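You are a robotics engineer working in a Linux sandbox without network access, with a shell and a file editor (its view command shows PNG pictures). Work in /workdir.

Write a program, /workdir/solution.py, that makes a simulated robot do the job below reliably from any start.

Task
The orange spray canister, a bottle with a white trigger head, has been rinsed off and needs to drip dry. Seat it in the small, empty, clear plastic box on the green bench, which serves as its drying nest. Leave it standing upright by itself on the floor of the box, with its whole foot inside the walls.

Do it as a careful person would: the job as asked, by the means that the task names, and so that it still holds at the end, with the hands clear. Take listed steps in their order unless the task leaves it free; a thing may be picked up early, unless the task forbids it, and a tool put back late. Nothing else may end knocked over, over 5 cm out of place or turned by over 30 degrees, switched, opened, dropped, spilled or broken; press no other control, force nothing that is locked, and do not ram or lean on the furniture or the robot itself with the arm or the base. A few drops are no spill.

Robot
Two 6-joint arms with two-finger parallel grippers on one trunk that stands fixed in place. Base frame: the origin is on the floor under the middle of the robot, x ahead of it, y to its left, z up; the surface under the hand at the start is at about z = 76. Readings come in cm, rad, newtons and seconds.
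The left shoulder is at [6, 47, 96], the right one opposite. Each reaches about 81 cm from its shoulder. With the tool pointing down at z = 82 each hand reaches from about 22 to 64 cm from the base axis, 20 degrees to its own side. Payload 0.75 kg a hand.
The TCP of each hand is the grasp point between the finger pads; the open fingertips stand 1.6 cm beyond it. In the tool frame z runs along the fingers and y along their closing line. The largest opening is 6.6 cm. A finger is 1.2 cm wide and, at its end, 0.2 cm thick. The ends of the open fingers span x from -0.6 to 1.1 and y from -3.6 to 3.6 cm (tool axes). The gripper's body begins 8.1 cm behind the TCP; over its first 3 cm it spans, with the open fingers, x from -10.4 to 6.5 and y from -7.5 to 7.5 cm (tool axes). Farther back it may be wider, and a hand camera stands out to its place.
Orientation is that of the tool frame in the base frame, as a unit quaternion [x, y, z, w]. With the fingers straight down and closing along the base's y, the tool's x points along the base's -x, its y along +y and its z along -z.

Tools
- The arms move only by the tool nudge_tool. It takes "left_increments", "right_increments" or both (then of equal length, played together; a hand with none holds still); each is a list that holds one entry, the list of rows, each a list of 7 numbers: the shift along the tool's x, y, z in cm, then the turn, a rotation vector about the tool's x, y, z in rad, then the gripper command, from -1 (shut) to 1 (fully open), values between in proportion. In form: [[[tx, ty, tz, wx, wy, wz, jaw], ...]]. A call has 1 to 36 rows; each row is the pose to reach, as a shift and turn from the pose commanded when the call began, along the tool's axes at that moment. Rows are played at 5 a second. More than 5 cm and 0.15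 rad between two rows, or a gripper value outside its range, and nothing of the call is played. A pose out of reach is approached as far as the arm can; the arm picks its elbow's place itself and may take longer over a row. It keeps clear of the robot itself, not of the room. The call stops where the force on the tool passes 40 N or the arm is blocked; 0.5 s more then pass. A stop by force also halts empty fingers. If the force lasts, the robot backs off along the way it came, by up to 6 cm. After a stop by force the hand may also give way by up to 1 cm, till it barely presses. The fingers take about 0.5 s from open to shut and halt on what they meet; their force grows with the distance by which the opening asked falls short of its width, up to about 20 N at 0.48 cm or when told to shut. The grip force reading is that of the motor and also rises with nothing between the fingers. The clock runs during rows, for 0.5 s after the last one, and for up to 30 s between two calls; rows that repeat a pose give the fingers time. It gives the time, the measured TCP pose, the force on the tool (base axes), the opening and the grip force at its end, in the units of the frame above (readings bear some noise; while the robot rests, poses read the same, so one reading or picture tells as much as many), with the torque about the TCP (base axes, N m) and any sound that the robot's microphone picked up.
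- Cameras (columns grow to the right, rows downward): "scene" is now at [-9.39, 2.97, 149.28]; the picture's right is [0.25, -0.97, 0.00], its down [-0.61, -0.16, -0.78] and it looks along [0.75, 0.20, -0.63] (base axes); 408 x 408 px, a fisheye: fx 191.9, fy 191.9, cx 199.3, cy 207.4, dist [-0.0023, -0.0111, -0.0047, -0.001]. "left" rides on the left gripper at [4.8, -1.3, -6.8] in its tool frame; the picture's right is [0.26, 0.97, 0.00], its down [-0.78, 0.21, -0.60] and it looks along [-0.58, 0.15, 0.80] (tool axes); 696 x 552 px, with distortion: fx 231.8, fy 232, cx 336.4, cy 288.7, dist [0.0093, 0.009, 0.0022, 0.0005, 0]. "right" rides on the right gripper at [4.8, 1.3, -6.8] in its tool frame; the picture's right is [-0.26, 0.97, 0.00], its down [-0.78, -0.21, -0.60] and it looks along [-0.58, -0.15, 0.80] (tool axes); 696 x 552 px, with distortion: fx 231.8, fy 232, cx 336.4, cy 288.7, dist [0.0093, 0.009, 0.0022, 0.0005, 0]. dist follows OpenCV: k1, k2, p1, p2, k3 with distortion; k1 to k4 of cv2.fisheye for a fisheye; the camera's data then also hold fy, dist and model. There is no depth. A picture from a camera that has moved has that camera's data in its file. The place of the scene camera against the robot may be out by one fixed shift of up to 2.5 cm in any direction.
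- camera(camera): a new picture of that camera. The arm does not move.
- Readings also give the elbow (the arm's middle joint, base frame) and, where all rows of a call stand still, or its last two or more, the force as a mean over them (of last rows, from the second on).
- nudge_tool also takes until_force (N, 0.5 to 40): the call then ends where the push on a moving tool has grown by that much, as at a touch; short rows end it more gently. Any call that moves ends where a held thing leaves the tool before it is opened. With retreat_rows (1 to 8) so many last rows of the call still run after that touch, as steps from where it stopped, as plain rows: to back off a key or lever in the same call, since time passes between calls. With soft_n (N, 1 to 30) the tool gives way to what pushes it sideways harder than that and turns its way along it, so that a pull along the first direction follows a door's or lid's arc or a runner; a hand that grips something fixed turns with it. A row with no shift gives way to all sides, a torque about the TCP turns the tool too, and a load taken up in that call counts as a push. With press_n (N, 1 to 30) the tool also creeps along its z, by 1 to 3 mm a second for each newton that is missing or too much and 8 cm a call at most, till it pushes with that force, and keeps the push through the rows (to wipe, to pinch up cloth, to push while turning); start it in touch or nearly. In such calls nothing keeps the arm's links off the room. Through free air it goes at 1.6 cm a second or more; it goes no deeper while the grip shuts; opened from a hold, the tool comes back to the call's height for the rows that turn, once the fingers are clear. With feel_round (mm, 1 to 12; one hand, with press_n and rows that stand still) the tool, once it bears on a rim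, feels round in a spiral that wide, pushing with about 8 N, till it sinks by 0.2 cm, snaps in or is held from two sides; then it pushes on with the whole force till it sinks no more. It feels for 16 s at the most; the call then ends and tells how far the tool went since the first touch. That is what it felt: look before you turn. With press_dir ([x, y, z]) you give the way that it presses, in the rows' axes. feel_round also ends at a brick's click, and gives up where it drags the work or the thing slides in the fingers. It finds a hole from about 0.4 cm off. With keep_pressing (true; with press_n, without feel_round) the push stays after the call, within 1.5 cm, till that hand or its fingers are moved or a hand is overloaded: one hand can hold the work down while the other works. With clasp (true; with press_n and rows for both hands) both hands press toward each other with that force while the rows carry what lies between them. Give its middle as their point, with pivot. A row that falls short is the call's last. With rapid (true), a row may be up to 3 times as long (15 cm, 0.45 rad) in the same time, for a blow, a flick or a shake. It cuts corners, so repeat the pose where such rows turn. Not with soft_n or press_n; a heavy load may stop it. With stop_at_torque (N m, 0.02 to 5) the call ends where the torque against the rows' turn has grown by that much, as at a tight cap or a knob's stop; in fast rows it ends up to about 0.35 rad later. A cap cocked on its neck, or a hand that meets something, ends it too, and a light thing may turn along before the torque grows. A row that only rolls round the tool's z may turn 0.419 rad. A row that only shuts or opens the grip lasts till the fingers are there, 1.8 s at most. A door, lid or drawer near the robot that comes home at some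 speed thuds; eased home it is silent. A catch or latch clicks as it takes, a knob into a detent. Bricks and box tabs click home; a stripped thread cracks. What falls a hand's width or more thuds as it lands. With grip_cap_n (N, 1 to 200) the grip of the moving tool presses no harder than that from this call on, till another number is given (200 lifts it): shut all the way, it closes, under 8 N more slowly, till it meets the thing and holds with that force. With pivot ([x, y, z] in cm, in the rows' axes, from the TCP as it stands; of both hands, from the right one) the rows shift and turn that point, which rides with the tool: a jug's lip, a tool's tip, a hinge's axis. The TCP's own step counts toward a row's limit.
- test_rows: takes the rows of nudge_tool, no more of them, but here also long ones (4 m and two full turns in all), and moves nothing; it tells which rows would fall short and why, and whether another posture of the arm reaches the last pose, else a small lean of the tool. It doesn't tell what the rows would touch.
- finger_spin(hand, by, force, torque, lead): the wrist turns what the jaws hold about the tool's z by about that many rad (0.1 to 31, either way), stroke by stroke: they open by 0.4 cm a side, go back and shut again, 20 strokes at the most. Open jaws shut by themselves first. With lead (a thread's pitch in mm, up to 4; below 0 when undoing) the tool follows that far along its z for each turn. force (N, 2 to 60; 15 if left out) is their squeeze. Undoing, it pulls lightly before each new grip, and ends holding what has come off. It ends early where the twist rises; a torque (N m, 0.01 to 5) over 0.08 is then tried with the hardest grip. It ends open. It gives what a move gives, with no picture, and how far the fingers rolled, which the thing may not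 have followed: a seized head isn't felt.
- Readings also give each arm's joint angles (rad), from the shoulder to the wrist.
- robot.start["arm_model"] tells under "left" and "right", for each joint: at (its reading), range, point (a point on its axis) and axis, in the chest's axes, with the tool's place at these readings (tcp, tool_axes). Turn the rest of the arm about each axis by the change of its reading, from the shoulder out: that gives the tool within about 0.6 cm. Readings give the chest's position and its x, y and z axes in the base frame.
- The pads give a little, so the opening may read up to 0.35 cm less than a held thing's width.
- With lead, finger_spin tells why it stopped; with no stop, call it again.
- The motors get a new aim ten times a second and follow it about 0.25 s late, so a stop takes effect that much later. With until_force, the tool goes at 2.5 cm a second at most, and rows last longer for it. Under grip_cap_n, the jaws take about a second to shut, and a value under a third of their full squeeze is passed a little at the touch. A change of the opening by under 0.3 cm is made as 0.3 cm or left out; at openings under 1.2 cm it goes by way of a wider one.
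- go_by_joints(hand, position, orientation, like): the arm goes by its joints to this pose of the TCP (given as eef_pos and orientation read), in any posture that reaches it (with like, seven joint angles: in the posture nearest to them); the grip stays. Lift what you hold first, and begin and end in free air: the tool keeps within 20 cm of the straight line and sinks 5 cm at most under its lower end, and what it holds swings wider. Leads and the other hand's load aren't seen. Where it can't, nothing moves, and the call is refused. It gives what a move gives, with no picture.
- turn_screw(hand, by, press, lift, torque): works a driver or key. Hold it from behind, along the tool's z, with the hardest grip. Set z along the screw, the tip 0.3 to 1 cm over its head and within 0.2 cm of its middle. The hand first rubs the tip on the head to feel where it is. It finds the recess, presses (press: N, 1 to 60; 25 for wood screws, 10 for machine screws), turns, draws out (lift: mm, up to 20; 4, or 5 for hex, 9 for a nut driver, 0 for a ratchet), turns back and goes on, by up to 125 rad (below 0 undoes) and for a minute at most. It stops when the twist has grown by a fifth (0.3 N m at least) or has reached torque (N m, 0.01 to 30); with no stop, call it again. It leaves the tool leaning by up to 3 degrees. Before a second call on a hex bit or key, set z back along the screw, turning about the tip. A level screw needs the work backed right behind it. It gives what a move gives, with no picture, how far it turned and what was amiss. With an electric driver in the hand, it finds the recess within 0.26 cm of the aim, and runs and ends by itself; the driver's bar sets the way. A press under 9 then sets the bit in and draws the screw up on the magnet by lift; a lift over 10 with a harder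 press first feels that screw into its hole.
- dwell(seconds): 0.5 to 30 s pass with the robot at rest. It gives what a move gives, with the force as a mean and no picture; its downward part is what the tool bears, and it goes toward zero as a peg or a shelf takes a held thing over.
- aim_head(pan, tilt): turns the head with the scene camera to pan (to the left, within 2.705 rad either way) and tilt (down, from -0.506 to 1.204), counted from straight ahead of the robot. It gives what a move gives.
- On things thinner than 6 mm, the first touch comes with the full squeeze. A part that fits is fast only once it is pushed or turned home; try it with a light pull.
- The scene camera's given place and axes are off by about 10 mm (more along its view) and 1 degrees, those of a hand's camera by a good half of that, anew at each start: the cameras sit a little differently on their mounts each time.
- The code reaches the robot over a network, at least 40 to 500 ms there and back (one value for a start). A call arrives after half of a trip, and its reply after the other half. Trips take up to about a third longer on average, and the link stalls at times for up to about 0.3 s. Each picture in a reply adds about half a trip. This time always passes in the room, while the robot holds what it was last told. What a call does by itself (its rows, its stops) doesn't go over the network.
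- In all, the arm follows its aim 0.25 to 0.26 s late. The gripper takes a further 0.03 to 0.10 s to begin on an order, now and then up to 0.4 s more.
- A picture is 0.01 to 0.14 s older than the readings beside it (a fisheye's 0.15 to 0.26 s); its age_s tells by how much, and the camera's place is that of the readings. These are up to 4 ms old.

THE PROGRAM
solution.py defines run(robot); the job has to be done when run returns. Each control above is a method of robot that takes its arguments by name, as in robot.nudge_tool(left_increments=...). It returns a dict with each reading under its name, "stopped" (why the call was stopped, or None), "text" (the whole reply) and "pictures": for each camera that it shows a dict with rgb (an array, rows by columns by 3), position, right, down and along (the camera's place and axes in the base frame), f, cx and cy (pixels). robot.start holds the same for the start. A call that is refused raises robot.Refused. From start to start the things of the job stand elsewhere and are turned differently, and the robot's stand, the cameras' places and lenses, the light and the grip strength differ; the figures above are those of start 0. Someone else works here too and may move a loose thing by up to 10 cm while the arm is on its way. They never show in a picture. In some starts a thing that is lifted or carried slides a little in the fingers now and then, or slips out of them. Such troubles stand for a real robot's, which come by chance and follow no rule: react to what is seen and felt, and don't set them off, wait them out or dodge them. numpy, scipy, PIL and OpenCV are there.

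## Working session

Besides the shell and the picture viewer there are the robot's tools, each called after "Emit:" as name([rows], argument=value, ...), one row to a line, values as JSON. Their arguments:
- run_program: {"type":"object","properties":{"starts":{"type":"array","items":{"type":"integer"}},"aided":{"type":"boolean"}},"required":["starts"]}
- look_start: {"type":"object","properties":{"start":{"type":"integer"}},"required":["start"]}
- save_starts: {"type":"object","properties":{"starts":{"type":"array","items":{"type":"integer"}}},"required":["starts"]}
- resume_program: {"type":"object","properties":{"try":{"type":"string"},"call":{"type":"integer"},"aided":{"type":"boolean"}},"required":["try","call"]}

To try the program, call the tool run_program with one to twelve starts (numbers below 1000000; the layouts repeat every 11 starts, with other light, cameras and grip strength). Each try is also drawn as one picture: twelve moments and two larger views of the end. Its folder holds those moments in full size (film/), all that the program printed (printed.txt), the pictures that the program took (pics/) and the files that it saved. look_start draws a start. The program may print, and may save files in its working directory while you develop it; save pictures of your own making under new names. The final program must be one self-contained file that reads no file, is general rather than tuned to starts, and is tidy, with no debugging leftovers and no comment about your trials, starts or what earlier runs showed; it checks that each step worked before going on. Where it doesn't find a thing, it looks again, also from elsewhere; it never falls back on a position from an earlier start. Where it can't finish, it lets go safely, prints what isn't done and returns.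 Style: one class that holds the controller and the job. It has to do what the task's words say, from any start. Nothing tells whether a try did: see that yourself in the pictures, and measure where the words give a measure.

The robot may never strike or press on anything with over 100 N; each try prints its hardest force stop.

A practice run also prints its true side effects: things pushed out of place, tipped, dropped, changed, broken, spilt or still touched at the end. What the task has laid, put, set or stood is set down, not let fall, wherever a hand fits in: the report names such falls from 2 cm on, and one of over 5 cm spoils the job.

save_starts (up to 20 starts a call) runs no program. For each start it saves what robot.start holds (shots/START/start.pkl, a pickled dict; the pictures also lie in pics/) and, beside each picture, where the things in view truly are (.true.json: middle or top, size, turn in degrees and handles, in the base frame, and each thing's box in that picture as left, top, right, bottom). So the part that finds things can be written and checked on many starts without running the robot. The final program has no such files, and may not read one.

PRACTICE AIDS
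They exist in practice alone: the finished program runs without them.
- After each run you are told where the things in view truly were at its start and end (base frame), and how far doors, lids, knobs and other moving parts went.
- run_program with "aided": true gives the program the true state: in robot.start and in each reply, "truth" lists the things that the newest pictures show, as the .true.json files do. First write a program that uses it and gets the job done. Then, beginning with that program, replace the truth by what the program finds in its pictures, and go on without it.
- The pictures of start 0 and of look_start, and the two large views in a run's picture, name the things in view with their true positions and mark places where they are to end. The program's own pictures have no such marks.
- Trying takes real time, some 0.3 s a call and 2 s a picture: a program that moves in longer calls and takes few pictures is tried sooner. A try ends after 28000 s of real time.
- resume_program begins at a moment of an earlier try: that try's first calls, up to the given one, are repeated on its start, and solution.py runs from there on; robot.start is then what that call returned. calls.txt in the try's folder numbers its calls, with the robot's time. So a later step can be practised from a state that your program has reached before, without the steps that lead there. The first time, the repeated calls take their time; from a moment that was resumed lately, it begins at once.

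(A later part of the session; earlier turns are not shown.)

```bash
cd /workdir; cat src/d_vision.py src/e_look.py
```

```text
    # ------------------------------------------------------------------ pictures

    @staticmethod
    def view_of(picture, name):
        """A picture as maps of how much each pixel looks like each kind of surface."""
        rgb = cv2.GaussianBlur(picture["rgb"].astype(np.float32), (0, 0), 0.6)
        r, g, b = cv2.split(rgb + 2)
        least, most = np.minimum(np.minimum(r, g), b), np.maximum(np.maximum(r, g), b)
        green = (r < 0.6 * g) & (b < 1.05 * g) & (b > 0.6 * g) & (g > 50)
        level, pale = (np.median(g[green]), np.median((r / g)[green])) if green.sum() > 500 else (130.0, 0.25)
        hue = (g - b) / np.maximum(r - b, 1)
        orange = ramp((r - b) / r, 0.28, 0.55) * ramp(r - g, 5, 25) * ramp(hue, 0.1, 0.25) * ramp(r, 35, 60)
        white = ramp(least / most, 0.6, 0.8) * ramp(least / level, 0.6, 1.0)
        milk = ramp(r / g, pale + 0.06, pale + 0.3) * ramp(r / g, 1.15, 1.0) * ramp(g / level, 0.45, 0.65)
        dark = ramp(most / level, 0.85, 0.5)
        width = 5 if name == "scene" else 13
        rim = ramp(cv2.morphologyEx(least, cv2.MORPH_TOPHAT, np.ones((width, width), np.uint8)) / level, 0.03, 0.2)
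        u, _, v = np.linalg.svd(np.column_stack([picture["right"], picture["down"], picture["along"]]))
        return dict(name=name, picture=picture, pose=(np.array(picture["position"], float), u @ v),
                    grain=1.0 if name == "scene" else 2.0, wobble=0.02 if name == "scene" else 0.07, cover=(),
                    maps=np.array([orange, white, milk, dark, rim], np.float32),
                    tones=np.array([r - (g + b) / 2, least, r - g, -most, least], np.float32))

    @staticmethod
    def project(view, points):
        """Pixels of points that are given in the camera's frame."""
        lens = view["picture"]
        k = lens["dist"]
        x, y, z = np.moveaxis(points, -1, 0)
        if lens["model"] == "fisheye":
            r = np.hypot(x, y) + 1e-9
            t = np.arctan2(r, z)
            t2 = t * t
            scale = t * (1 + t2 * (k[0] + t2 * (k[1] + t2 * (k[2] + t2 * k[3])))) / r
            u, v = x * scale, y * scale
        else:
            z = np.maximum(z, 0.3)
            x, y = x / z, y / z
            r2 = x * x + y * y
            scale = 1 + r2 * (k[0] + r2 * (k[1] + r2 * k[4]))
            u = x * scale + 2 * k[2] * x * y + k[3] * (r2 + 2 * x * x)
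            v = y * scale + 2 * k[3] * x * y + k[2] * (r2 + 2 * y * y)
        return np.stack([lens["f"] * u + lens["cx"], lens["fy"] * v + lens["cy"]], -1)

    @staticmethod
    def in_frame(view, pixels, margin=0):
        height, width = view["maps"].shape[1:]
        return np.all((pixels >= margin) & (pixels <= np.array([width, height]) - 1 - margin), -1)

    def read(self, view, layers, kinds, pixels):
        """The value of each kind's layer at the pixels (rows, columns, 2), and zero outside the picture."""
        stack = view[layers]
        inside = self.in_frame(view, pixels)
        u = np.where(inside, pixels[..., 0], -9).astype(np.float32)
        v = np.where(inside, pixels[..., 1] + kinds * stack.shape[1], -9).astype(np.float32)
        return cv2.remap(stack.reshape(-1, stack.shape[2]), u, v, cv2.INTER_LINEAR)

    # ------------------------------------------------------------------ outlines

    def hulls(self, view, shape, seen):
        """The convex parts of a shape as the camera sees them, hindmost first."""
        eye = invert(seen)[0]
        found = []
        for kind, corners in sorted(shape["parts"], key=lambda part: shape["order"](part, eye)):
            points = corners @ seen[1].T + seen[0]
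            if points[:, 2].min() > 1.0:
                pixels = self.project(view, points)
                ring = cv2.convexHull(pixels.astype(np.float32), returnPoints=False)[:, 0]
                sides = np.roll(pixels[ring], -1, 0) - pixels[ring]
                found.append((kind, corners[ring], pixels[ring], sides, unit(sides[:, ::-1] * [1, -1])))
        return found

    @staticmethod
    def beyond(hull, pixels):
        """How far the pixels lie outside a hull."""
        return (pixels @ hull[4].T - (hull[2] * hull[4]).sum(1)).max(1)

    def outline(self, view, shape, seen, cover=()):
        """Points (in the shape's frame) along its visible edges, their outward normals in the picture, their kinds."""
        hulls = self.hulls(view, shape, seen)
        eye = invert(seen)[0]
        points, normals, kinds = [np.zeros((0, 3))], [np.zeros((0, 2))], [np.zeros(0, int)]
        for i, (kind, corners, pixels, sides, outward) in enumerate(hulls):
            run = np.r_[0, np.cumsum(np.linalg.norm(sides, axis=1))]
            at = np.linspace(0, run[-1], int(np.clip(run[-1] / (2.5 * view["grain"]), 6, 90)), endpoint=False)
            side = np.searchsorted(run, at, "right") - 1
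            share = ((at - run[side]) / (run[side + 1] - run[side] + 1e-9))[:, None]
            point = corners[side] * (1 - share) + np.roll(corners, -1, 0)[side] * share
            probe = pixels[side] + sides[side] * share + outward[side] * view["grain"]
            keep = ~shape["blank"](point)
            for j, hull in enumerate(hulls):
                if j > i or (j < i and hull[0] == kind):
                    keep &= self.beyond(hull, probe) > 0
            points.append(point[keep]), normals.append(outward[side][keep]), kinds.append(np.full(keep.sum(), kind))
        if "marks" in shape:
            kind, point, facing, across = shape["marks"]
            here, along, over = (self.project(view, p @ seen[1].T + seen[0]) for p in
                                 (point, point + 0.1 * np.cross(facing, across), point + 0.1 * across))
            normal = unit((along - here)[:, ::-1] * [1, -1])
            normal *= np.sign((normal * (over - here)).sum(1))[:, None]
            keep = (unit(eye - point) * facing).sum(1) > 0.3
            for hull in hulls:
                if hull[1][:, 2].min() > point[:, 2].max() + 1 and eye[2] > 0:
                    keep &= self.beyond(hull, here) > 0
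            points.append(point[keep]), normals.append(normal[keep]), kinds.append(np.full(keep.sum(), kind))
        points, normals, kinds = np.vstack(points), np.vstack(normals), np.concatenate(kinds)
        pixels = self.project(view, points @ seen[1].T + seen[0])
        keep = np.ones(len(points), bool)
        for hull in cover:
            keep &= self.beyond(hull, pixels) > 2 * view["grain"]
        return points[keep], normals[keep], kinds[keep]

    def edges(self, view, shape, seen, reach, cover=()):
        """Where the picture has each point of the outline, looking so many pixels to both sides."""
        points, normals, kinds = self.outline(view, shape, seen, cover)
        pixels = self.project(view, points @ seen[1].T + seen[0])
        keep = self.in_frame(view, pixels, 6)
        points, normals, kinds, pixels = points[keep], normals[keep], kinds[keep], pixels[keep]
        if not len(points):
            return dict(points=points, normals=normals, pixels=pixels, share=0.0, count=0)
        step = view["grain"] / 2

        def across(layers, which, middles, count):
            offsets = np.arange(-count, count + 1)[:, None] * step
            return self.read(view, layers, which[:, None], middles[:, None] + offsets * normals[:, None])

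        span = int(reach)
        runs = np.lib.stride_tricks.sliding_window_view(across("maps", kinds, pixels, span + 4), 9, 1)
        ridge = kinds == RIM
        answer = np.where(ridge[:, None], runs @ RIDGE_FILTER, runs @ STEP_FILTER)
        offsets = np.arange(-span, span + 1)
        best = np.argmax(answer * np.exp(-0.5 * (offsets / span) ** 2), 1)
        strength = answer[np.arange(len(best)), best]
        tone = across("tones", kinds, pixels + (offsets[best] * step)[:, None] * normals, 4)
        inner, outer = tone[:, :2].mean(1, keepdims=True), tone[:, -2:].mean(1, keepdims=True)
        crossing = np.clip((tone - outer) / np.maximum(inner - outer, 1), 0, 1).sum(1) - 4.5
        crest = np.maximum(tone - np.maximum(inner, outer), 0) + 1e-6
        offset = offsets[best] + np.clip(np.where(ridge, crest @ np.arange(-4, 5) / crest.sum(1), crossing), -2, 2)
        good = (strength > 0.3) & (ridge | (inner - outer > 10)[:, 0])
        close = good & (np.abs(offset) < 2.2)
        hidden = ~close & (kinds != DARK) & (across("maps", np.full(len(kinds), DARK), pixels, 3).min(1) > 0.5)
        return dict(points=points[good], normals=normals[good], count=close.sum(),
                    pixels=(pixels + (offset * step)[:, None] * normals)[good],
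                    share=close.sum() / (len(close) - 0.8 * hidden.sum() + 10))

    def likeness(self, view, shape, seen, positions, axes, cover=()):
        """How well the outline as seen at one pose fits the picture at many others (in the camera's frame)."""
        points, normals, kinds = self.outline(view, shape, seen, cover)
        if len(points) < 8:
            return np.zeros(len(positions))
        pick = np.linspace(0, len(points) - 1, min(len(points), 70)).astype(int)
        points, normals, kinds = points[pick], normals[pick], kinds[pick]
        pixels = self.project(view, points @ np.swapaxes(axes, -1, -2) + positions[:, None])
        gap = normals * max(1.5, 0.45 * view["picture"]["f"] / np.linalg.norm(seen[0] + seen[1] @ points.mean(0)))
        inner, outer = pixels - gap * (kinds != RIM)[:, None], pixels + gap * np.where(kinds == RIM, 1.6, 1)[:, None]
        inner, outer = self.read(view, "maps", kinds, inner), self.read(view, "maps", kinds, outer)
        return (inner * (1 - 0.8 * outer)).mean(1)

    # ------------------------------------------------------------------ fitting

    def misses(self, poses, match):
        """A camera, a thing, points on it, by how much each misses its edge, the slopes of that and the weights."""
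        view, thing, edges = match
        (eye, frame), (middle, axes) = poses[view["name"]], poses[thing]
        world = edges["points"] @ axes.T + middle
        pixels = self.project(view, (world - eye + np.vstack([np.zeros(3), 0.01 * np.eye(3)])[:, None]) @ frame)
        miss = ((pixels - edges["pixels"]) * edges["normals"]).sum(-1)
        miss, slope = miss[0], (miss[1:] - miss[0]).T / 0.01
        scale = max(0.5 * view["grain"], 1.5 * np.median(np.abs(miss)))
        weight = min(1, 40 / len(miss)) / (scale ** 2 + miss ** 2) / (1 + (miss / (3 * scale)) ** 2)
        return view["name"], thing, world, miss, slope, weight * min(1, edges["share"] / 0.55) ** 2

    def slides(self, poses):
        """The like for the held bottle, which tends to stay where it was between the fingers."""
        balls = SHAPES["bottle"]["balls"]
        world = np.repeat(placed(balls, poses["bottle"])[:, :3], 3, 0)
        before = placed(balls, compose(poses[self.hand], compose(self.tips[self.hand], self.grip)))[:, :3]
        slope = np.tile(poses["bottle"][1].T, (len(balls), 1))
        miss = ((world - np.repeat(before, 3, 0)) * slope).sum(1)
        return self.hand, "bottle", world, miss, slope, 1 / (np.tile(TIE, len(balls)) ** 2 + miss ** 2)

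    def adjust(self, poses, priors, matches):
        """Least squares over the poses of things and cameras.  A match is (view, thing, edges)."""
        names = list(poses)
        slot = {name: slice(6 * i, 6 * i + 6) for i, name in enumerate(names)}
        stiffness = np.concatenate([1 / np.array(priors[name][1], float) for name in names]) ** 2
        poses = dict(poses)
        for _ in range(3):
            off = np.concatenate([np.r_[poses[n][0] - priors[n][0][0], turn_of(poses[n][1] @ priors[n][0][1].T)]
                                  for n in names])
            for name in names:
                if priors[name][1][5] > 5:
                    up = poses[name][1] @ priors[name][0][1][2]
                    off[slot[name]][3:] = np.cross(UP, up)
            normal, pull = np.diag(stiffness), stiffness * off
            terms = [self.misses(poses, match) for match in matches if len(match[2]["points"]) > 5]
            if self.grip is not None and self.hand in poses and "bottle" in poses:
                terms.append(self.slides(poses))
            for camera, thing, world, miss, slope, weight in terms:
                rows = np.zeros((len(miss), len(off)))
                rows[:, slot[thing]] = np.c_[slope, np.cross(world - poses[thing][0], slope)]
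                rows[:, slot[camera]] = -np.c_[slope, np.cross(world - poses[camera][0], slope)]
                normal, pull = normal + (rows.T * weight) @ rows, pull + (rows.T * weight) @ miss
            change = -np.linalg.solve(normal, pull)
            for name in names:
                step = change[slot[name]]
                poses[name] = poses[name][0] + step[:3], turned(step[3:]) @ poses[name][1]
        return poses

    def snap(self, view, thing, pose, spread, wobble, cover=()):
        """Draws a pose onto the edges of one picture.  Gives it as seen from the camera, and the edges."""
        name = view["name"]
        poses = {thing: pose, name: view["pose"]}
        priors = {thing: (pose, spread), name: (view["pose"], [1e-3] * 3 + [wobble] * 3)}
        for reach in (10, 7, 5, 4):
            edges = self.edges(view, SHAPES[thing], compose(invert(poses[name]), poses[thing]), reach, cover)
            poses = self.adjust(poses, priors, [(view, thing, edges)])
        seen = compose(invert(poses[name]), poses[thing])
        return seen, self.edges(view, SHAPES[thing], seen, 4, cover)

    def lock_on(self, view, thing, pose, spread, wobble, cover=()):
        """Finds a thing near a pose in one picture, by a random search that narrows round its best guesses."""
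        scale = np.r_[np.minimum(spread, [9, 9, 9, 0.4, 0.4, 0.4]), [wobble] * 3]
        eye, frame = view["pose"]
        middle = SHAPES[thing]["middle"]

        def place(guesses):
            own, swing = (Rotation.from_rotvec(guesses[:, i:i + 3]).as_matrix() for i in (3, 6))
            foot = pose[0] + pose[1] @ middle + guesses[:, :3] - own @ pose[1] @ middle
            return (swing @ (foot - eye)[..., None])[..., 0] @ frame, frame.T @ swing @ own @ pose[1]

        best = self.snap(view, thing, pose, spread, wobble, cover)
        for width in (1.0, 1.5, 0.6, 1.0):
            if best[1]["share"] > 0.7:
                break
            guesses = np.vstack([np.zeros(9), self.dice.normal(size=(2500, 9)) * width])
            for shrink in (0.35, 0.2, 0.1, 0.0):
                positions, axes = place(guesses * scale)
                score = self.likeness(view, SHAPES[thing], (positions[0], axes[0]), positions, axes, cover)
                elite = guesses[np.argsort(0.002 * (guesses ** 2).sum(1) - score)[:25]]
                guesses = np.vstack([elite, np.repeat(elite, 40, 0) + self.dice.normal(size=(1000, 9)) * shrink])
            positions, axes = place(guesses[:1] * scale)
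            tried = self.snap(view, thing, compose(view["pose"], (positions[0], axes[0])), spread, wobble, cover)
            if tried[1]["count"] * tried[1]["share"] > 1.1 * best[1]["count"] * best[1]["share"]:
                best = tried
        return best

    def search(self, view, thing, postures, cover=()):
        """Looks over the whole bench for a thing in any of the postures (height and axes)."""
        shape, back = SHAPES[thing], invert(view["pose"])
        pitch = 1.2
        grid = np.array([(x * pitch, y * pitch, 0) for x in range(-5, 6) for y in range(-5, 6)])
        guesses = []
        for x, y in itertools.product(np.arange(24, 66, 11 * pitch), np.arange(-53, 60, 11 * pitch)):
            found = []
            for height, axes in postures:
                middles = (grid + [x, y, BENCH + height + axes[2] @ shape["middle"]]) @ back[1].T + back[0]
                likely = self.read(view, "maps", shape["parts"][0][0], self.project(view, middles)[None])[0] > 0.3
                if likely.any():
                    turn = back[1] @ axes
                    positions = middles[likely] - turn @ shape["middle"]
                    score = self.likeness(view, shape, (positions[len(positions) // 2], turn), positions, turn, cover)
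                    found.append((score.max(), compose(view["pose"], (positions[score.argmax()], turn))))
            guesses += sorted(found, key=lambda guess: -guess[0])[:4]
        guesses = sorted(guesses, key=lambda guess: -guess[0])[:8]
        fits = [self.snap(view, thing, pose, [2, 2, 0.2, 0.02, 0.02, 9], view["wobble"], cover) for _, pose in guesses]
        return sorted(fits, key=lambda fit: -fit[1]["share"])

    # ------------------------------------------------------------------ looking

    def view(self, name):
        view = self.view_of(self.robot.camera(camera=name)["pictures"][name], name)
        view["pose"] = compose(view["pose"], self.mount[name])
        return view

    def calibrate(self, hand):
        """Finds how a hand's camera sits on its mount, from the open fingers in its picture."""
        self.mount[hand] = STILL
        view = self.view(hand)
        given = compose(invert(view["pose"]), self.reading(hand))
        seen, edges = self.lock_on(view, "fingers", self.reading(hand), [0.6] * 3 + [0.01] * 3, 0.01)
        self.tips[hand] = seen if edges["share"] > 0.55 else given
        self.mount[hand] = compose(given, invert(self.tips[hand]))
        if edges["share"] > 0.55:
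            self.calibrated.add(hand)

    def expect(self, thing, pose):
        """What to expect of a thing that was last taken to be at this pose: a pose and its spread."""
        if thing == "bottle" and self.grip is not None:
            return pose, [1.5, 1.5, 1.5, 0.12, 0.12, 0.15]
        if thing == "box":
            return upright(pose), [1.5, 1.5, 0.15, 0.01, 0.01, 0.15]
        if lean(pose) < 0.08 and abs(pose[0][2] - BENCH) < 1.2:
            inside = "box" in self.where and self.over_box(pose)
            return upright(pose, BOX_FLOOR * inside), [1.5, 1.5, 0.25, 0.05, 0.05, 0.15]
        return pose, [1.5, 1.5, 1.0, 0.12, 0.12, 0.15]

    def fuse(self, views, things, matches):
        """Fits things and cameras to all pictures at once and drops the matches that disagree with the rest."""
        priors = {view["name"]: (view["pose"], [1.5] * 3 + [0.017] * 3 if view["name"] == "scene" else
                                 [0.7] * 3 + [0.07] * 3) for view in views}
        for thing, pose in things.items():
            pose, spread = self.expect(thing, pose)
            priors[thing] = pose, [8, 8, *spread[2:5], 9]
        while True:
            poses = {name: prior[0] for name, prior in priors.items()}
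            for _ in range(3):
                poses = self.adjust(poses, priors, matches)
            again = [(view, thing, self.edges(view, SHAPES[thing], compose(invert(poses[view["name"]]), poses[thing]),
                                              4, view["cover"] if thing == "box" else ()))
                     for view, thing, _ in matches]
            kept = [new[2]["share"] / old[2]["share"] for old, new in zip(matches, again)]
            strained = max(np.linalg.norm(turn_of(poses[view["name"]][1] @ view["pose"][1].T))
                           / priors[view["name"]][1][5] for view in views) > 4
            if not matches or (min(kept) > 0.6 and not strained):
                return self.adjust(poses, priors, again), again
            weakest = np.argmin([match[2]["share"] * match[2]["count"] ** 0.3 for match in again])
            matches = matches[:weakest] + matches[weakest + 1:]

    def confirm(self, views, thing, pose, doubt=1.0):
        """Tests a guess against all pictures.  Gives the weight of the evidence, a better pose and the matches."""
        pose, spread = self.expect(thing, pose)
        matches = []
        for view in views:
            seen = compose(invert(compose(view["pose"], self.error[view["name"]])), pose)
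            cover = view["cover"] if thing == "box" else ()
            points = self.outline(view, SHAPES[thing], seen, cover)[0]
            if self.in_frame(view, self.project(view, points @ seen[1].T + seen[0])).sum() > 25:
                _, edges = self.lock_on(view, thing, compose(view["pose"], seen), np.multiply(spread, doubt),
                                        view["wobble"], cover)
                if edges["share"] > 0.3 and edges["count"] > 20:
                    matches.append((view, thing, edges))
        poses, matches = self.fuse(views, {thing: pose}, matches)
        weight = sum(max(0, edges["share"] - 0.3) for _, _, edges in matches)
        for view, _, _ in matches if thing == "bottle" else ():
            nozzle = self.project(view, compose(compose(invert(poses[view["name"]]), poses[thing]), NOZZLE)[0])
            orange, white = (self.read(view, "maps", kind, nozzle[None, None]).item() for kind in (ORANGE, WHITE))
            weight *= 1 + 0.08 * (orange - white)
        return weight, poses[thing], matches

    def hunt(self, views, thing, best):
        """Searches all pictures for a thing and gives the guess that they bear out best."""
        yaws = [rot_z(yaw) for yaw in np.arange(0, 2 * np.pi, np.pi / 8)]
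        rounds = [[(0, rot_z(yaw)) for yaw in np.arange(0, np.pi, np.pi / 12)]] if thing == "box" else [
            [(0, yaw) for yaw in yaws],
            [(2.6, yaw @ turned([side * np.pi / 2, 0, 0])) for yaw in yaws for side in (-1, 1)],
            [(height, yaw @ turned(side * np.array(tip))) for yaw in yaws for side in (-1, 1)
             for height, tip in ((4.2, (0, 1.3, 0)), (2.6, (1.15, 0, 0)))]]
        for postures in rounds:
            leads = [(edges["share"], compose(view["pose"], seen)) for view in views for seen, edges in self.search(
                view, thing, postures, view["cover"] if thing == "box" else ())[:2] if edges["share"] > 0.25]
            tried = []
            for _, pose in sorted(leads, key=lambda lead: -lead[0]):
                if len(tried) < 3 and all(np.linalg.norm(pose[0] - other) > 4 for other in tried):
                    tried.append(pose[0])
                    best = max(best, self.confirm(views, thing, pose), key=lambda guess: guess[0])
            if best[0] > 2 * ENOUGH:
                break
        return best

    def confirm_held(self, views):
        """Finds the held bottle where it was between the fingers, or else slid down along its axis."""
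        tool, grip = self.tool(self.hand), self.grip
        best, best_grip = (0, None, []), grip
        for slid, doubt, margin in ((0, 1, 1), (0, 2.5, 1), (3.5, 1, 1.15), (7, 1, 1.15)):
            self.grip = compose(grip, shifted(STILL, -slid * UP))
            found = self.confirm(views, "bottle", compose(tool, self.grip), doubt)
            if found[0] > margin * best[0] and found[0] >= ENOUGH:
                best, best_grip = found, self.grip
            if best[0] > 2 * ENOUGH and any(view["name"] == self.hand for view, _, _ in best[2]):
                break
        self.grip, self.where["bottle"] = best_grip, compose(tool, best_grip)
        return best

    def confirm_free(self, views, thing):
        """Finds a thing where it was, or else anywhere on the bench."""
        at_large = thing == "bottle" and self.hand is None
        best = self.confirm(views, thing, self.where[thing]) if thing in self.where else (0, None, [])
        if best[0] < (2 * ENOUGH if at_large else ENOUGH):
            best = self.hunt(views, thing, best)
        if best[2] and at_large:
            best = max(best, self.confirm(views, thing, compose(best[1], HALF_TURN)), key=lambda guess: guess[0])
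        return best

    def look(self):
        """Measures bottle, box and hands in new pictures.  Gives for each thing the cameras that saw it."""
        views = [self.view(name) for name in CAMERAS]
        things, matches = {}, []
        for thing in ("bottle", "box"):
            held = thing == "bottle" and self.grip is not None
            best = self.confirm_held(views) if held else self.confirm_free(views, thing)
            if best[0] >= ENOUGH:
                things[thing] = best[1]
                matches += best[2]
            if thing == "bottle" and things:
                for view in views:
                    eye = self.fuse(views, things, matches)[0][view["name"]]
                    view["cover"] = self.hulls(view, SHAPES[thing], compose(invert(eye), things[thing]))
        poses, matches = self.fuse(views, things, matches)
        seen = dict(bottle=set(), box=set())
        for view, thing, _ in matches:
            seen[thing].add(view["name"])
            self.where[thing] = poses[thing]
            self.error[view["name"]] = compose(invert(view["pose"]), poses[view["name"]])
        if self.grip is not None and seen["bottle"]:
            self.grip = compose(invert(self.tool(self.hand)), self.where["bottle"])
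        return seen
```

```bash
cd /workdir; cat src/f_arms.py src/z_dev.py; cat cy.py lg.sh; cat dev/t6.py dev/t10.py dev/t13.py
```

```text
    # ------------------------------------------------------------------ the arms' geometry

    def measure_arm(self, hand):
        """Link lengths and joint ranges, from the robot's model turned back to zero readings."""
        model, chest, real = self.now["arm_model"][hand], self.now["chest position"], [0, 1, 3, 4, 5, 6]
        points = np.vstack([np.array(model["point"])[real], model["tcp"]]) + chest
        axes, at = unit(np.array(model["axis"])[real]), np.array(model["at"])[real]
        for i in reversed(range(6)):
            back = turned(-axes[i] * at[i])
            points[i + 1:] = (points[i + 1:] - points[i]) @ back.T + points[i]
            axes[i + 1:] = axes[i + 1:] @ back.T
        upper = points[2] - points[1]
        return dict(shoulder=points[1], upper=np.linalg.norm(upper), bend=np.arctan2(upper[0], upper[2]),
                    fore=np.linalg.norm(points[4] - points[2]), tool=np.linalg.norm(points[6] - points[4]),
                    sign=np.sign(axes.sum(1)), range=np.array(model["range"])[real])

    @staticmethod
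    def other(hand):
        return HANDS[hand == "left"]

    def reading(self, hand):
        return np.array(self.now[hand + "_eef_pos"]), Rotation.from_quat(self.now[hand + "_orientation"]).as_matrix()

    def tool(self, hand):
        """The tool's pose: its reading, corrected by what its camera last showed."""
        return compose(compose(self.reading(hand), invert(self.tips[hand])), compose(self.error[hand], self.tips[hand]))

    def joints(self, hand):
        return np.delete(self.now[hand + "_joint angles"], 2)

    def forward(self, hand, joints):
        """The tool's pose, the elbow and the wrist."""
        arm = self.arm[hand]
        q = joints * arm["sign"]
        elbow = arm["shoulder"] + rot_z(q[0]) @ rot_y(q[1] + arm["bend"])[:, 2] * arm["upper"]
        fore = rot_z(q[0]) @ rot_y(q[1] + q[2])
        wrist = elbow + fore[:, 2] * arm["fore"]
        axes = fore @ rot_z(q[3]) @ rot_y(q[4]) @ rot_z(q[5])
        return (wrist + axes[:, 2] * arm["tool"], axes), elbow, wrist

    def inverse(self, hand, pose):
        """The postures that reach a pose within the joints' ranges."""
        arm = self.arm[hand]
        wrist = pose[0] - pose[1][:, 2] * arm["tool"] - arm["shoulder"]
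        span = np.linalg.norm(wrist)
        cosine = (span ** 2 - arm["upper"] ** 2 - arm["fore"] ** 2) / (2 * arm["upper"] * arm["fore"])
        if abs(cosine) >= 1:
            return []
        knee, waist = np.arccos(cosine), np.arctan2(wrist[1], wrist[0])
        pitch = np.arccos(wrist[2] / span) - np.arctan2(arm["fore"] * np.sin(knee), arm["upper"] + arm["fore"] * cosine)
        m = (rot_z(waist) @ rot_y(pitch + knee)).T @ pose[1]
        postures = [arm["sign"] * [waist, pitch - arm["bend"], knee + arm["bend"], np.arctan2(s * m[1, 2], s * m[0, 2]),
                                   s * np.arccos(np.clip(m[2, 2], -1, 1)), np.arctan2(s * m[2, 1], -s * m[2, 0])]
                    for s in (1, -1)]
        return [q for q in postures if np.all((q > arm["range"][:, 0] + 0.08) & (q < arm["range"][:, 1] - 0.08))]

    def follow(self, hand, joints, path):
        """The postures along a path, or None if the arm can't follow it smoothly."""
        postures = [joints]
        for pose in path:
            near = [q for q in self.inverse(hand, pose) if np.abs(q - postures[-1]).max() < 0.55]
            if not near:
                return None
            postures.append(near[0])
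        return np.array(postures)

    def strain(self, hand, postures):
        """A cost for coming near a joint's end, a straight wrist or a straight elbow."""
        arm = self.arm[hand]
        room = np.minimum(postures - arm["range"][:, 0], arm["range"][:, 1] - postures).min()
        return 9 * (max(0, 0.35 - room) + max(0, 0.5 - np.abs(postures[:, 4]).min())
                    + max(0, 0.85 - (postures[:, 2] - arm["bend"]).min()))

    def balls(self, hand, joints):
        """Balls that fill the hand, the upper arm and the forearm."""
        pose, elbow, wrist = self.forward(hand, joints)
        links = [(*(a + (b - a) * t), 4.5) for a, b in ((self.arm[hand]["shoulder"], elbow), (elbow, wrist))
                 for t in (0.4, 0.6, 0.8, 1.0)]
        return np.vstack([placed(HAND_BALLS, pose), links])

    def obstacles(self, *things):
        return np.vstack([np.zeros((0, 4))] + [placed(SHAPES[thing]["balls"], self.where[thing])
                                               for thing in things if thing in self.where])

    def clearance(self, hand, joints, obstacles, floor=BENCH, finger_allowance=0.0):
        """The least gap from an arm to the floor, the bench's back, the plate, its own shoulder and the obstacles."""
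        def gaps(to):
            return (np.linalg.norm(balls[:, None, :3] - to[:, :3], axis=2) - to[:, 3]).min(1, initial=np.inf)

        balls, count, shoulder = self.balls(hand, joints), len(HAND_BALLS), self.arm[hand]["shoulder"]
        own = gaps(np.array([(*(shoulder - 8 * UP), 10), (*shoulder, 7), *balls[count:count + 4]]))
        own[count:] = np.inf
        plate = np.linalg.norm(np.maximum(balls[:, [0, 2]] - PLATE, 0), axis=1)
        back = max([35] + [pose[0][0] for pose in self.where.values()]) + 25
        gap = np.min([balls[:, 2] - floor, back - balls[:, 0], plate, own, gaps(obstacles)], 0) - balls[:, 3]
        gap[:len(FINGER_BALLS)] += finger_allowance
        return gap.min()

    def route(self, hand, goal, floor=BENCH + 6):
        """Postures that lead to the goal with room to spare, or None."""
        start, idle = self.joints(hand), self.other(hand)
        obstacles = np.vstack([self.obstacles("bottle", "box"), self.balls(idle, self.joints(idle))])
        ends = [(q, self.clearance(hand, q, obstacles, floor)) for q in (start, goal)]

        def free(a, b):
            return all(self.clearance(hand, q, obstacles, floor)
                       > min(3.5, *(gap - 0.3 + 8 * np.abs(q - end).max() for end, gap in ends))
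                       for q in np.linspace(a, b, int(np.abs(b - a).max() / 0.06) + 2)[1:])

        def raised(q, by):
            return np.clip(q - [0, by, 0, 0, 0, 0], *(self.arm[hand]["range"] + [0.1, -0.1]).T)

        middle = (start + goal) / 2
        ways = [[]] + [[raised(q, by) for q in via] for by in (0.2, 0.4, 0.6, 0.9)
                       for via in ([middle], [start], [goal], [start, goal])]
        ways += [[raised(middle + self.dice.normal(size=6) * spread, 0.3)] for spread in np.linspace(0.2, 0.6, 60)]
        return next((way + [goal] for way in ways if all(map(free, [start] + way, way + [goal]))), None)

    # ------------------------------------------------------------------ moving

    def note(self, hand, reply, aim):
        """Takes in the reply to a move; a move that was stopped is a setback."""
        self.now = reply
        self.aim[hand] = self.reading(hand) if reply["stopped"] else aim
        if reply["stopped"]:
            raise RuntimeError(f"the {hand} hand was stopped: {reply['stopped']}")

    def travel(self, hand, way):
        """Goes through the postures in legs so short that the robot takes no path of its own."""
        way = [self.joints(hand)] + way
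        legs = [np.linspace(a, b, int(np.abs(b - a).max() / 0.9) + 2)[1:] for a, b in zip(way, way[1:])]
        for joints in np.vstack(legs):
            pose = self.forward(hand, joints)[0]
            self.note(hand, self.robot.go_by_joints(
                hand=hand, position=pose[0].tolist(), orientation=Rotation.from_matrix(pose[1]).as_quat().tolist(),
                like=np.insert(joints, 2, 0.0).tolist()), pose)

    def play(self, hand, aims, jaws=None):
        jaws = [self.jaw[hand]] * len(aims) if jaws is None else jaws
        for first in range(0, len(aims), 36):
            part = list(zip(aims, jaws))[first:first + 36]
            steps = [(compose(invert(self.aim[hand]), aim), jaw) for aim, jaw in part]
            rows = [[*step[0].tolist(), *turn_of(step[1]).tolist(), float(jaw)] for step, jaw in steps]
            self.jaw[hand] = part[-1][1]
            self.note(hand, self.robot.nudge_tool(**{hand + "_increments": [rows]}), part[-1][0])

    def move(self, hand, *poses, step=1.5):
        """Takes the tool along straight lines, its command staying as far ahead of it as it is now."""
        at, aim = self.tool(hand), self.aim[hand]
        self.play(hand, path_through([aim] + [(pose[0] - at[0] + aim[0], pose[1] @ at[1].T @ aim[1])
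                                              for pose in poses], step))

    def reach(self, hand, *poses, step=1.5, within=0.3):
        """Moves, then makes up for what the soft joints have fallen short by."""
        self.move(hand, *poses, step=step)
        for _ in range(2):
            distance, angle = apart(poses[-1], self.tool(hand))
            if distance < within and angle < 0.1 * within:
                break
            self.move(hand, poses[-1], step=step)

    def set_jaws(self, hand, jaws):
        self.play(hand, [self.aim[hand]] * len(jaws), jaws)


import sys, time, pickle, traceback
np.set_printoptions(precision=2, suppress=True, linewidth=200)
def fmt(p):
    return f"{p[0]} h{np.degrees(heading(p)):.0f} l{np.degrees(lean(p)):.1f}"
class Spy:
    def __init__(s, robot):
        s.r = robot; s.start = robot.start; s.Refused = robot.Refused; s.T = {}; s.n = 0; s.pics = {}; s.k = 0; s.fresh = True
    def __getattr__(s, name):
        def call(**kw):
            r = getattr(s.r, name)(**kw); s.n += 1
            for t in r.get('truth') or []:
                if t['name'] in ('glue remover spray', 'clear lidded box'): s.T[t['name'][:1]] = t
            if name == 'camera': s.pics.update(r['pictures'])
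            if name in ('nudge_tool', 'go_by_joints'):
                h = kw.get('hand') or ('left' if 'left_increments' in kw else 'right')
                n = len(kw[h + '_increments'][0]) if name == 'nudge_tool' else 'J'
                print(f"   #{s.n} {h[0]} {n} t={r['t']} {np.array(r[h+'_eef_pos'])} F{np.array(r[h+'_contact_force']).round()} w={r[h+'_gripper_width']} g={r[h+'_finger_force']}", r['stopped'] or '', [l for l in r['text'].split('\n') if 'sound' in l or 'heard' in l] or '')
            return r
        return call
MODE = "hold"; CYCLES = 4
class Dev(Job):
    k = 0
    def fuse(self, views, things, matches):
        out = Job.fuse(self, views, things, matches); self.last = out[1]; return out
    def look(self):
        t = time.process_time()
        state = pickle.dumps({k: v for k, v in self.__dict__.items() if k not in ('robot', 'last')} | {'now': {k: v for k, v in self.now.items() if k != 'pictures'}})
        seen = Job.look(self)
        self.k = self.robot.k; self.robot.k += 1
        if MODE not in ('cycle', 'hold') or not all(seen.values()) or time.process_time() - t > 6 or self.robot.fresh or len(self.last) < 4:
            pickle.dump(dict(state=state, pictures=self.robot.pics, truth=self.robot.T), open(f'look_{self.k:02d}.pkl', 'wb'))
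        self.robot.fresh = False
        print(f"L{self.k} #{self.robot.n} {time.process_time()-t:.1f}s", ' '.join(f"{th[:3]}/{v['name'][0]}:{e['share']:.2f}({e['count']})" for v, th, e in self.last))
        W = self.where
        if 'bottle' in W and 'box' in W:
            rel = compose(invert(W['box']), W['bottle'])
            print('     bottle', fmt(W['bottle']), 'box', fmt(W['box']), 'rel', fmt(rel), end=' ')
            if self.hand:
                m = compose(invert(W['bottle']), self.tool(self.hand)); print('tcp', m[0], 'z', m[1][:, 2], end='')
            print()
        T = self.robot.T
        if len(T) == 2:
            b, x = T['g'], T['c']
            print('     TRUE', b['centre'], 'yaw', b['yaw'], 'tilt', b['tilt'], 'foot', b['foot_top_z'][0], 'box', x['centre'], x['yaw'], x['tilt'], '| est', compose(W['bottle'], (np.array([.65, 0, 11.25]), np.eye(3)))[0] if 'bottle' in W else '', f'{self.foot_height()+BENCH:.1f}' if 'bottle' in W else '')
        return seen
    did = False
    def fake(self, thing):
        self.did = True
        rng = np.random.default_rng(int(abs(self.robot.start['right_eef_pos'][0] * 1e4 + self.robot.start['right_contact_force'][2] * 977))); old = self.where[thing]
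        for _ in range(500):
            a = rng.uniform(0, 6.3); self.where[thing] = (old[0] + rng.uniform(7, 10) * np.array([np.cos(a), np.sin(a), 0]), rot_z(rng.uniform(-.35, .35)) @ old[1])
            if 26 < self.where[thing][0][0] < 43 and self.gap_to_box(self.where['bottle']) > 1: break
        print('Setback FAKE', thing, fmt(old), '->', fmt(self.where[thing]))
    def check_grip(self):
        if MODE == 'carry' and not self.did: self.fake('box')
        Job.check_grip(self)
    def choose(self):
        if MODE in ('bottle', 'box') and not self.did: self.fake(MODE)
        t = time.process_time(); p = Job.choose(self)
        print('PLAN', p['hand'], f"cost {p['cost']:.2f}", 'grasp', p['pose'][0], p['pose'][1][:, 2], 'x', p['pose'][1][:, 0], 'goal', fmt(p['goal']), f'{time.process_time()-t:.1f}s')
        return p
def hold(J, spy):
    global GRASPS
    ALL = GRASPS
    J.now = spy.aim_head(pan=0.2, tilt=0.95)
    for h in HANDS: J.calibrate(h)
    J.find(); goal = np.array([34, J.where['box'][0][1] + 21, BENCH]), rot_z(-np.pi / 2)
    def go(p):
        try: J.transfer(p)
        except RuntimeError as e: print('Setback', e); J.recover()
        J.find()
    for az in [0, 25, 50, -25, -50] * 4:
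        GRASPS = ALL
        for _ in range(4):
            d, a = apart(J.where['bottle'], goal)
            if d < 4 and a < .35: break
            p = J.plan(J.where['bottle'], [goal])
            if not p or p['cost'] > 3: p = min(filter(None, [J.plan(J.where['bottle'], [(goal[0], rot_z(y))]) for y in (0, np.pi)]), key=lambda p: p['cost'])
            go(p)
        GRASPS = [g for g in ALL if g['risk'] < 4 and abs(np.degrees(heading((0, rot_z(np.arctan2(g['pose'][1][1, 2], g['pose'][1][0, 2]))))) - az) < 1]
        p = J.plan(J.where['bottle'], [upright(J.where['bottle'])])
        if not p: print('HOLD', az, 'no plan'); continue
        zs = []
        try:
            p['lookout'] = J.lookout(p); J.watch(J.other(p['hand']), *p['lookout']); J.pick(p)
            spot = upright(J.where['bottle']); t0 = J.now['t']
            for by in ((0, 0, 2.5), (0, -3, 3), (2, 2, 2), (-2, 0, 3), (0, 2, 2), (0, 0, 2.5)):
                J.steer(shifted(spot, np.array(by)), step=1.0, within=1.0)
                zs.append(f"{invert(J.grip)[0][2]:.1f}/{J.now[J.hand + '_gripper_width']:.1f}/{spy.T['g']['tilt']}")
            J.set_down(0)
        except RuntimeError as e:
            zs.append(str(e)[:40]); J.recover()
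        print('HOLD', az, *zs); J.find()
        if lean(J.where['bottle']) > .3: return
def run(robot):
    global print
    import builtins
    log = open('log.txt', 'w', buffering=1)
    def print(*a, **k):
        builtins.print(*a, **k, file=log)
        if a and isinstance(a[0], str) and a[0].startswith(('Setback', 'Not done')): builtins.print(*a, **k)
    try:
        spy = Spy(robot)
        for h in HANDS:
            if robot.start[h + '_gripper_width'] < 6.4: spy.start = dict(spy.start, **spy.nudge_tool(**{h + '_increments': [[[0] * 6 + [1]] * 3]}))
        J = Dev(spy); home = {h: J.inverse(h, shifted(J.reading(h), 3 * UP)) or [J.joints(h)] for h in HANDS}
        home = {h: min(home[h], key=lambda q: np.abs(q - J.joints(h)).sum()) for h in HANDS}
        rng = np.random.default_rng(int(abs(robot.start['right_eef_pos'][0] * 1e4 + robot.start['right_contact_force'][2] * 977 + robot.start['pictures']['scene']['rgb'].sum())))
        if MODE == 'hold': return hold(J, spy)
        for cycle in range(CYCLES if MODE == 'cycle' else 1):
            if cycle:
                box = J.where['box'][0]
                while True:
                    spot = np.array([rng.uniform(26, 41), box[1] + rng.uniform(15, 34), BENCH])
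                    if box[0] - 8.5 < spot[0] < box[0] + 7: break
                goal = spot, rot_z(rng.uniform(0, 2 * np.pi))
                print('SCATTER', fmt(goal))
                for leg in range(4):
                    d, a = apart(J.where['bottle'], goal)
                    if (d < 3 and a < .3) or (leg > 1 and d < 3): break
                    p = J.plan(J.where['bottle'], [goal])
                    if not p or p['cost'] > 2:
                        opts = []
                        for sp, yaw in itertools.product([spot, J.free_spot(33, box[1] + 19, 4), J.free_spot(0, 0, 4)], np.arange(8) * np.pi / 4):
                            f = J.plan(J.where['bottle'], [(sp, rot_z(yaw))])
                            if f and f['cost'] < 3:
                                o = J.plan(f['goal'], [goal]); opts.append((f['cost'] + (o['cost'] if o else 10 + apart(f['goal'], goal)[1] + apart(f['goal'], goal)[0] / 5), f))
                        if not opts: break
                        p = min(opts, key=lambda o: o[0])[1]
                    try:
                        print('XPLAN', p['hand'], f"cost {p['cost']:.2f}", fmt(p['goal'])); J.transfer(p); J.find()
                    except RuntimeError as e:
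                        print('Setback in scatter:', e)
                        for _ in range(3):
                            try: J.recover(); J.find(); break
                            except RuntimeError as e: print('Setback in scatter recover:', e)
                for h in HANDS + HANDS:
                    if J.jaw[h] < 1: J.set_jaws(h, [1, 1])
                    way = np.abs(J.joints(h) - home[h]).max() > .1 and J.route(h, home[h])
                    if way: J.travel(h, way)
                spy.start = dict(spy.start, **J.now); spy.fresh = True
                J = Dev(spy)
            print('CYCLE', cycle)
            J.run()
    except Exception:
        traceback.print_exc(file=log); raise
import sys,re
for d in sys.argv[1:]:
    L=open(d+'/log.txt').read().split('\n'); out=''; true=None; first=False; t=t0=0; scat=False; lastz=None
    for l in L:
        m=re.search(r' t=([\d.]+)',l)
        if m: t=float(m[1])
        if l.startswith('SCATTER'): scat=True
        if l.startswith('CYCLE'): out+='\n   '; first=True; t0=t; scat=False
        m=re.search(r'TRUE \[(.*?)\] yaw (\S+) tilt (\S+) foot (\S+) box \[(.*?)\] (\S+)',l)
        if m:
            true=m
            if first: c=eval(m[1]); out+=f'({c[0]:.0f},{c[1]:.0f},{float(m[2]):.0f}) '; first=False; box0=eval(m[5])
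        m=re.search(r'tcp \[\s*(\S+)\s+(\S+)\s+([\d.]+)',l)
        if m and float(m[3])>16.2 and abs(float(m[1]))<2 and lastz!=round(float(m[3])): out+=f'z{float(m[3]):.1f} '; lastz=round(float(m[3]))
        if l.startswith('PLAN'): out+='P'+l[5]+re.search(r'cost (\S+)',l)[1][:3]+' '
        if l.startswith(('Setback','Not done','Traceback')): out+='{'+l[:60]+'} '
        if l.startswith('The bottle'):
            c=eval(true[1]); b=eval(true[5]); out+=f'OK dx{c[0]-b[0]:.1f} dy{c[1]-b[1]:.1f} z{c[2]} tilt{true[3]} box{b[0]-box0[0]:.1f},{b[1]-box0[1]:.1f} {t-t0:.0f}s '
    print(d.split('/')[-1],out)
#!/bin/bash
# lg.sh dir from to
sed -n "${2:-1},${3:-\$}p" $1/log.txt | sed 's/ box \[[^]]*\] h[^r]* rel/ rel/; s/ box \[[^]]*\] [-0-9.]* [0-9]* | est.*//; s/  */ /g' | cut -c1-190
from off import *
def desc(J,p):
    z=p['pose'][1][:,2]
    return f"| {p['hand'][0]} c{p['cost']:.1f} s{J.strain(p['hand'],p['postures']):.1f} {'H' if p['pose'][0][2]>18 else 'N'} t{np.degrees(np.arccos(-z[2])):.0f} az{np.degrees(np.arctan2(z[1],z[0])):.0f} turn{np.degrees(wrap(heading(p['goal'])-heading(p['start']))):.0f} to{p['goal'][0][:2].round()} cl{min(J.clearance(p['hand'],q,J.obstacles('box')) for q in p['postures']):.1f} "
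if __name__=='__main__':
 for s in range(11):
  J=job(s)
  J.where=truth({t['name']:t for t in json.load(open(f'../shots/{s}/pics/000_scene.true.json'))['things']})
  out=f'{s} '; t=time.time(); J.front=min(J.where['box'][0][0]-2,J.where['bottle'][0][0])
  for k in range(2):
    p=J.choose(); out+=desc(J,p)
    if k==0: w=J.route(p['hand'],p['postures'][0]); out+=f"R{len(w) if w else '-'} {time.time()-t:.1f}s"
    if J.over_box(p['goal']): break
    J.where['bottle']=p['goal']
  print(out)
from off import *
from t6 import desc
import sys
from multiprocessing import Pool
def case(a):
    kind,k=a; rng=np.random.default_rng(k); s=int(rng.choice([0,1,2,3])); J=job(s)
    J.where=truth({t['name']:t for t in json.load(open(f'../shots/{s}/pics/000_scene.true.json'))['things']}); box=J.where['box']
    J.front=min(box[0][0]-2,J.where['bottle'][0][0])
    if kind=='box':
        d=k%2; n=(k//2)%2; roll=rng.uniform(-.45,.45)
        ax=rot_z(np.pi*d)@rot_y(1.34)@rot_z(np.pi*n+roll); b=compose(box,(rot_z(np.pi*d)@[-6.5,0,4.25],ax)); tag=f'd{d} n{n} r{roll:.1f}'
    else:
        while True:
            u=rng.uniform(-np.pi,np.pi); p=np.array([box[0][0]+rng.uniform(-7,8),rng.uniform(-15,35),79.3])
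            b=(p,rot_z(u)@rot_y(np.radians(94.5))@rot_z(np.pi/2*rng.choice([-1,1])))
            pts=[shifted(b,b[1][:,2]*z) for z in (3,8,14,19)]
            if min(J.gap_to_box(q) for q in pts)>-1 and pts[1][0][0]>box[0][0]-10: break
        tag=f'{p[:2].round()} u{np.degrees(u):.0f}'
    J.where['bottle']=b
    try: return f'{s} {tag} '+desc(J,J.choose())
    except RuntimeError as e: return f'{s} {tag} NONE'
if __name__=='__main__':
    with Pool(2) as P:
        for r in P.map(case,[('box',k) for k in range(12)]+[('bench',k) for k in range(100,130)]): print(r)
from off import *
from t6 import desc
import sys
from multiprocessing import Pool
def case(k):
    rng=np.random.default_rng(k); s=int(rng.choice([0,1,2,3,4,5])); J=job(s)
    J.where=truth({t['name']:t for t in json.load(open(f'../shots/{s}/pics/000_scene.true.json'))['things']}); box=J.where['box']
    if k%2: box=J.where['box']=(box[0]+[rng.uniform(-6,6),rng.uniform(-8,8),0],rot_z(rng.uniform(-.5,.5))@box[1])
    while True:
        b=(np.array([rng.uniform(max(25,box[0][0]-9),box[0][0]+9),box[0][1]+rng.uniform(8,38),76]),rot_z(rng.uniform(-np.pi,np.pi)))
        if J.gap_to_box(b)>1: break
    J.where['bottle']=b; J.front=min(box[0][0]-2,b[0][0])
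    out=f'{k} box{box[0][:2].round()}{np.degrees(heading(box)):.0f} b{b[0][:2].round()}{np.degrees(heading(b)):.0f} '; worst=0
    def travel(hand,way):
        q=way[-1]; p=J.forward(hand,q)[0]; J.now=dict(J.now); J.now[hand+'_joint angles']=np.insert(q,2,0); J.now[hand+'_eef_pos']=p[0]; J.now[hand+'_orientation']=Rotation.from_matrix(p[1]).as_quat()
    J.travel=travel
    for leg in range(3):
        try: p=J.choose()
        except RuntimeError: return 99,out+'NONE'
        keep=[J.balls(p['hand'],q) for q in p['postures'][::3]]+[placed(SHAPES['bottle']['balls'],pose) for pose in p['course'][::3]]
        w=J.watch(J.other(p['hand']),upright(p['goal'],7)[0],np.vstack(keep)); r=J.route(p['hand'],p['postures'][0])
        out+=desc(J,p)+('' if w else 'NOWATCH ')+('' if r else 'NOROUTE '); worst=max(worst,p['cost'],0 if w else 50,0 if r else 60)
        if J.over_box(p['goal']): return worst,out
        J.where['bottle']=p['goal']; q=p['postures'][-1]; up=shifted(J.forward(p['hand'],q)[0],RISE*UP); Q=J.follow(p['hand'],q,path_through([J.forward(p['hand'],q)[0],up],2))
        travel(p['hand'],[q if Q is None else Q[-1]])
    return 98,out
if __name__=='__main__':
    with Pool(2) as P: R=P.map(case,range(int(sys.argv[1])),1)
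    print(np.percentile([r[0] for r in R],[50,75,90,95]),sum(r[1].count('|')>1 for r in R),'two-leg')
    for r in R:
        if r[0]>1.9 or ' H ' in r[1]: print(r[1])
```

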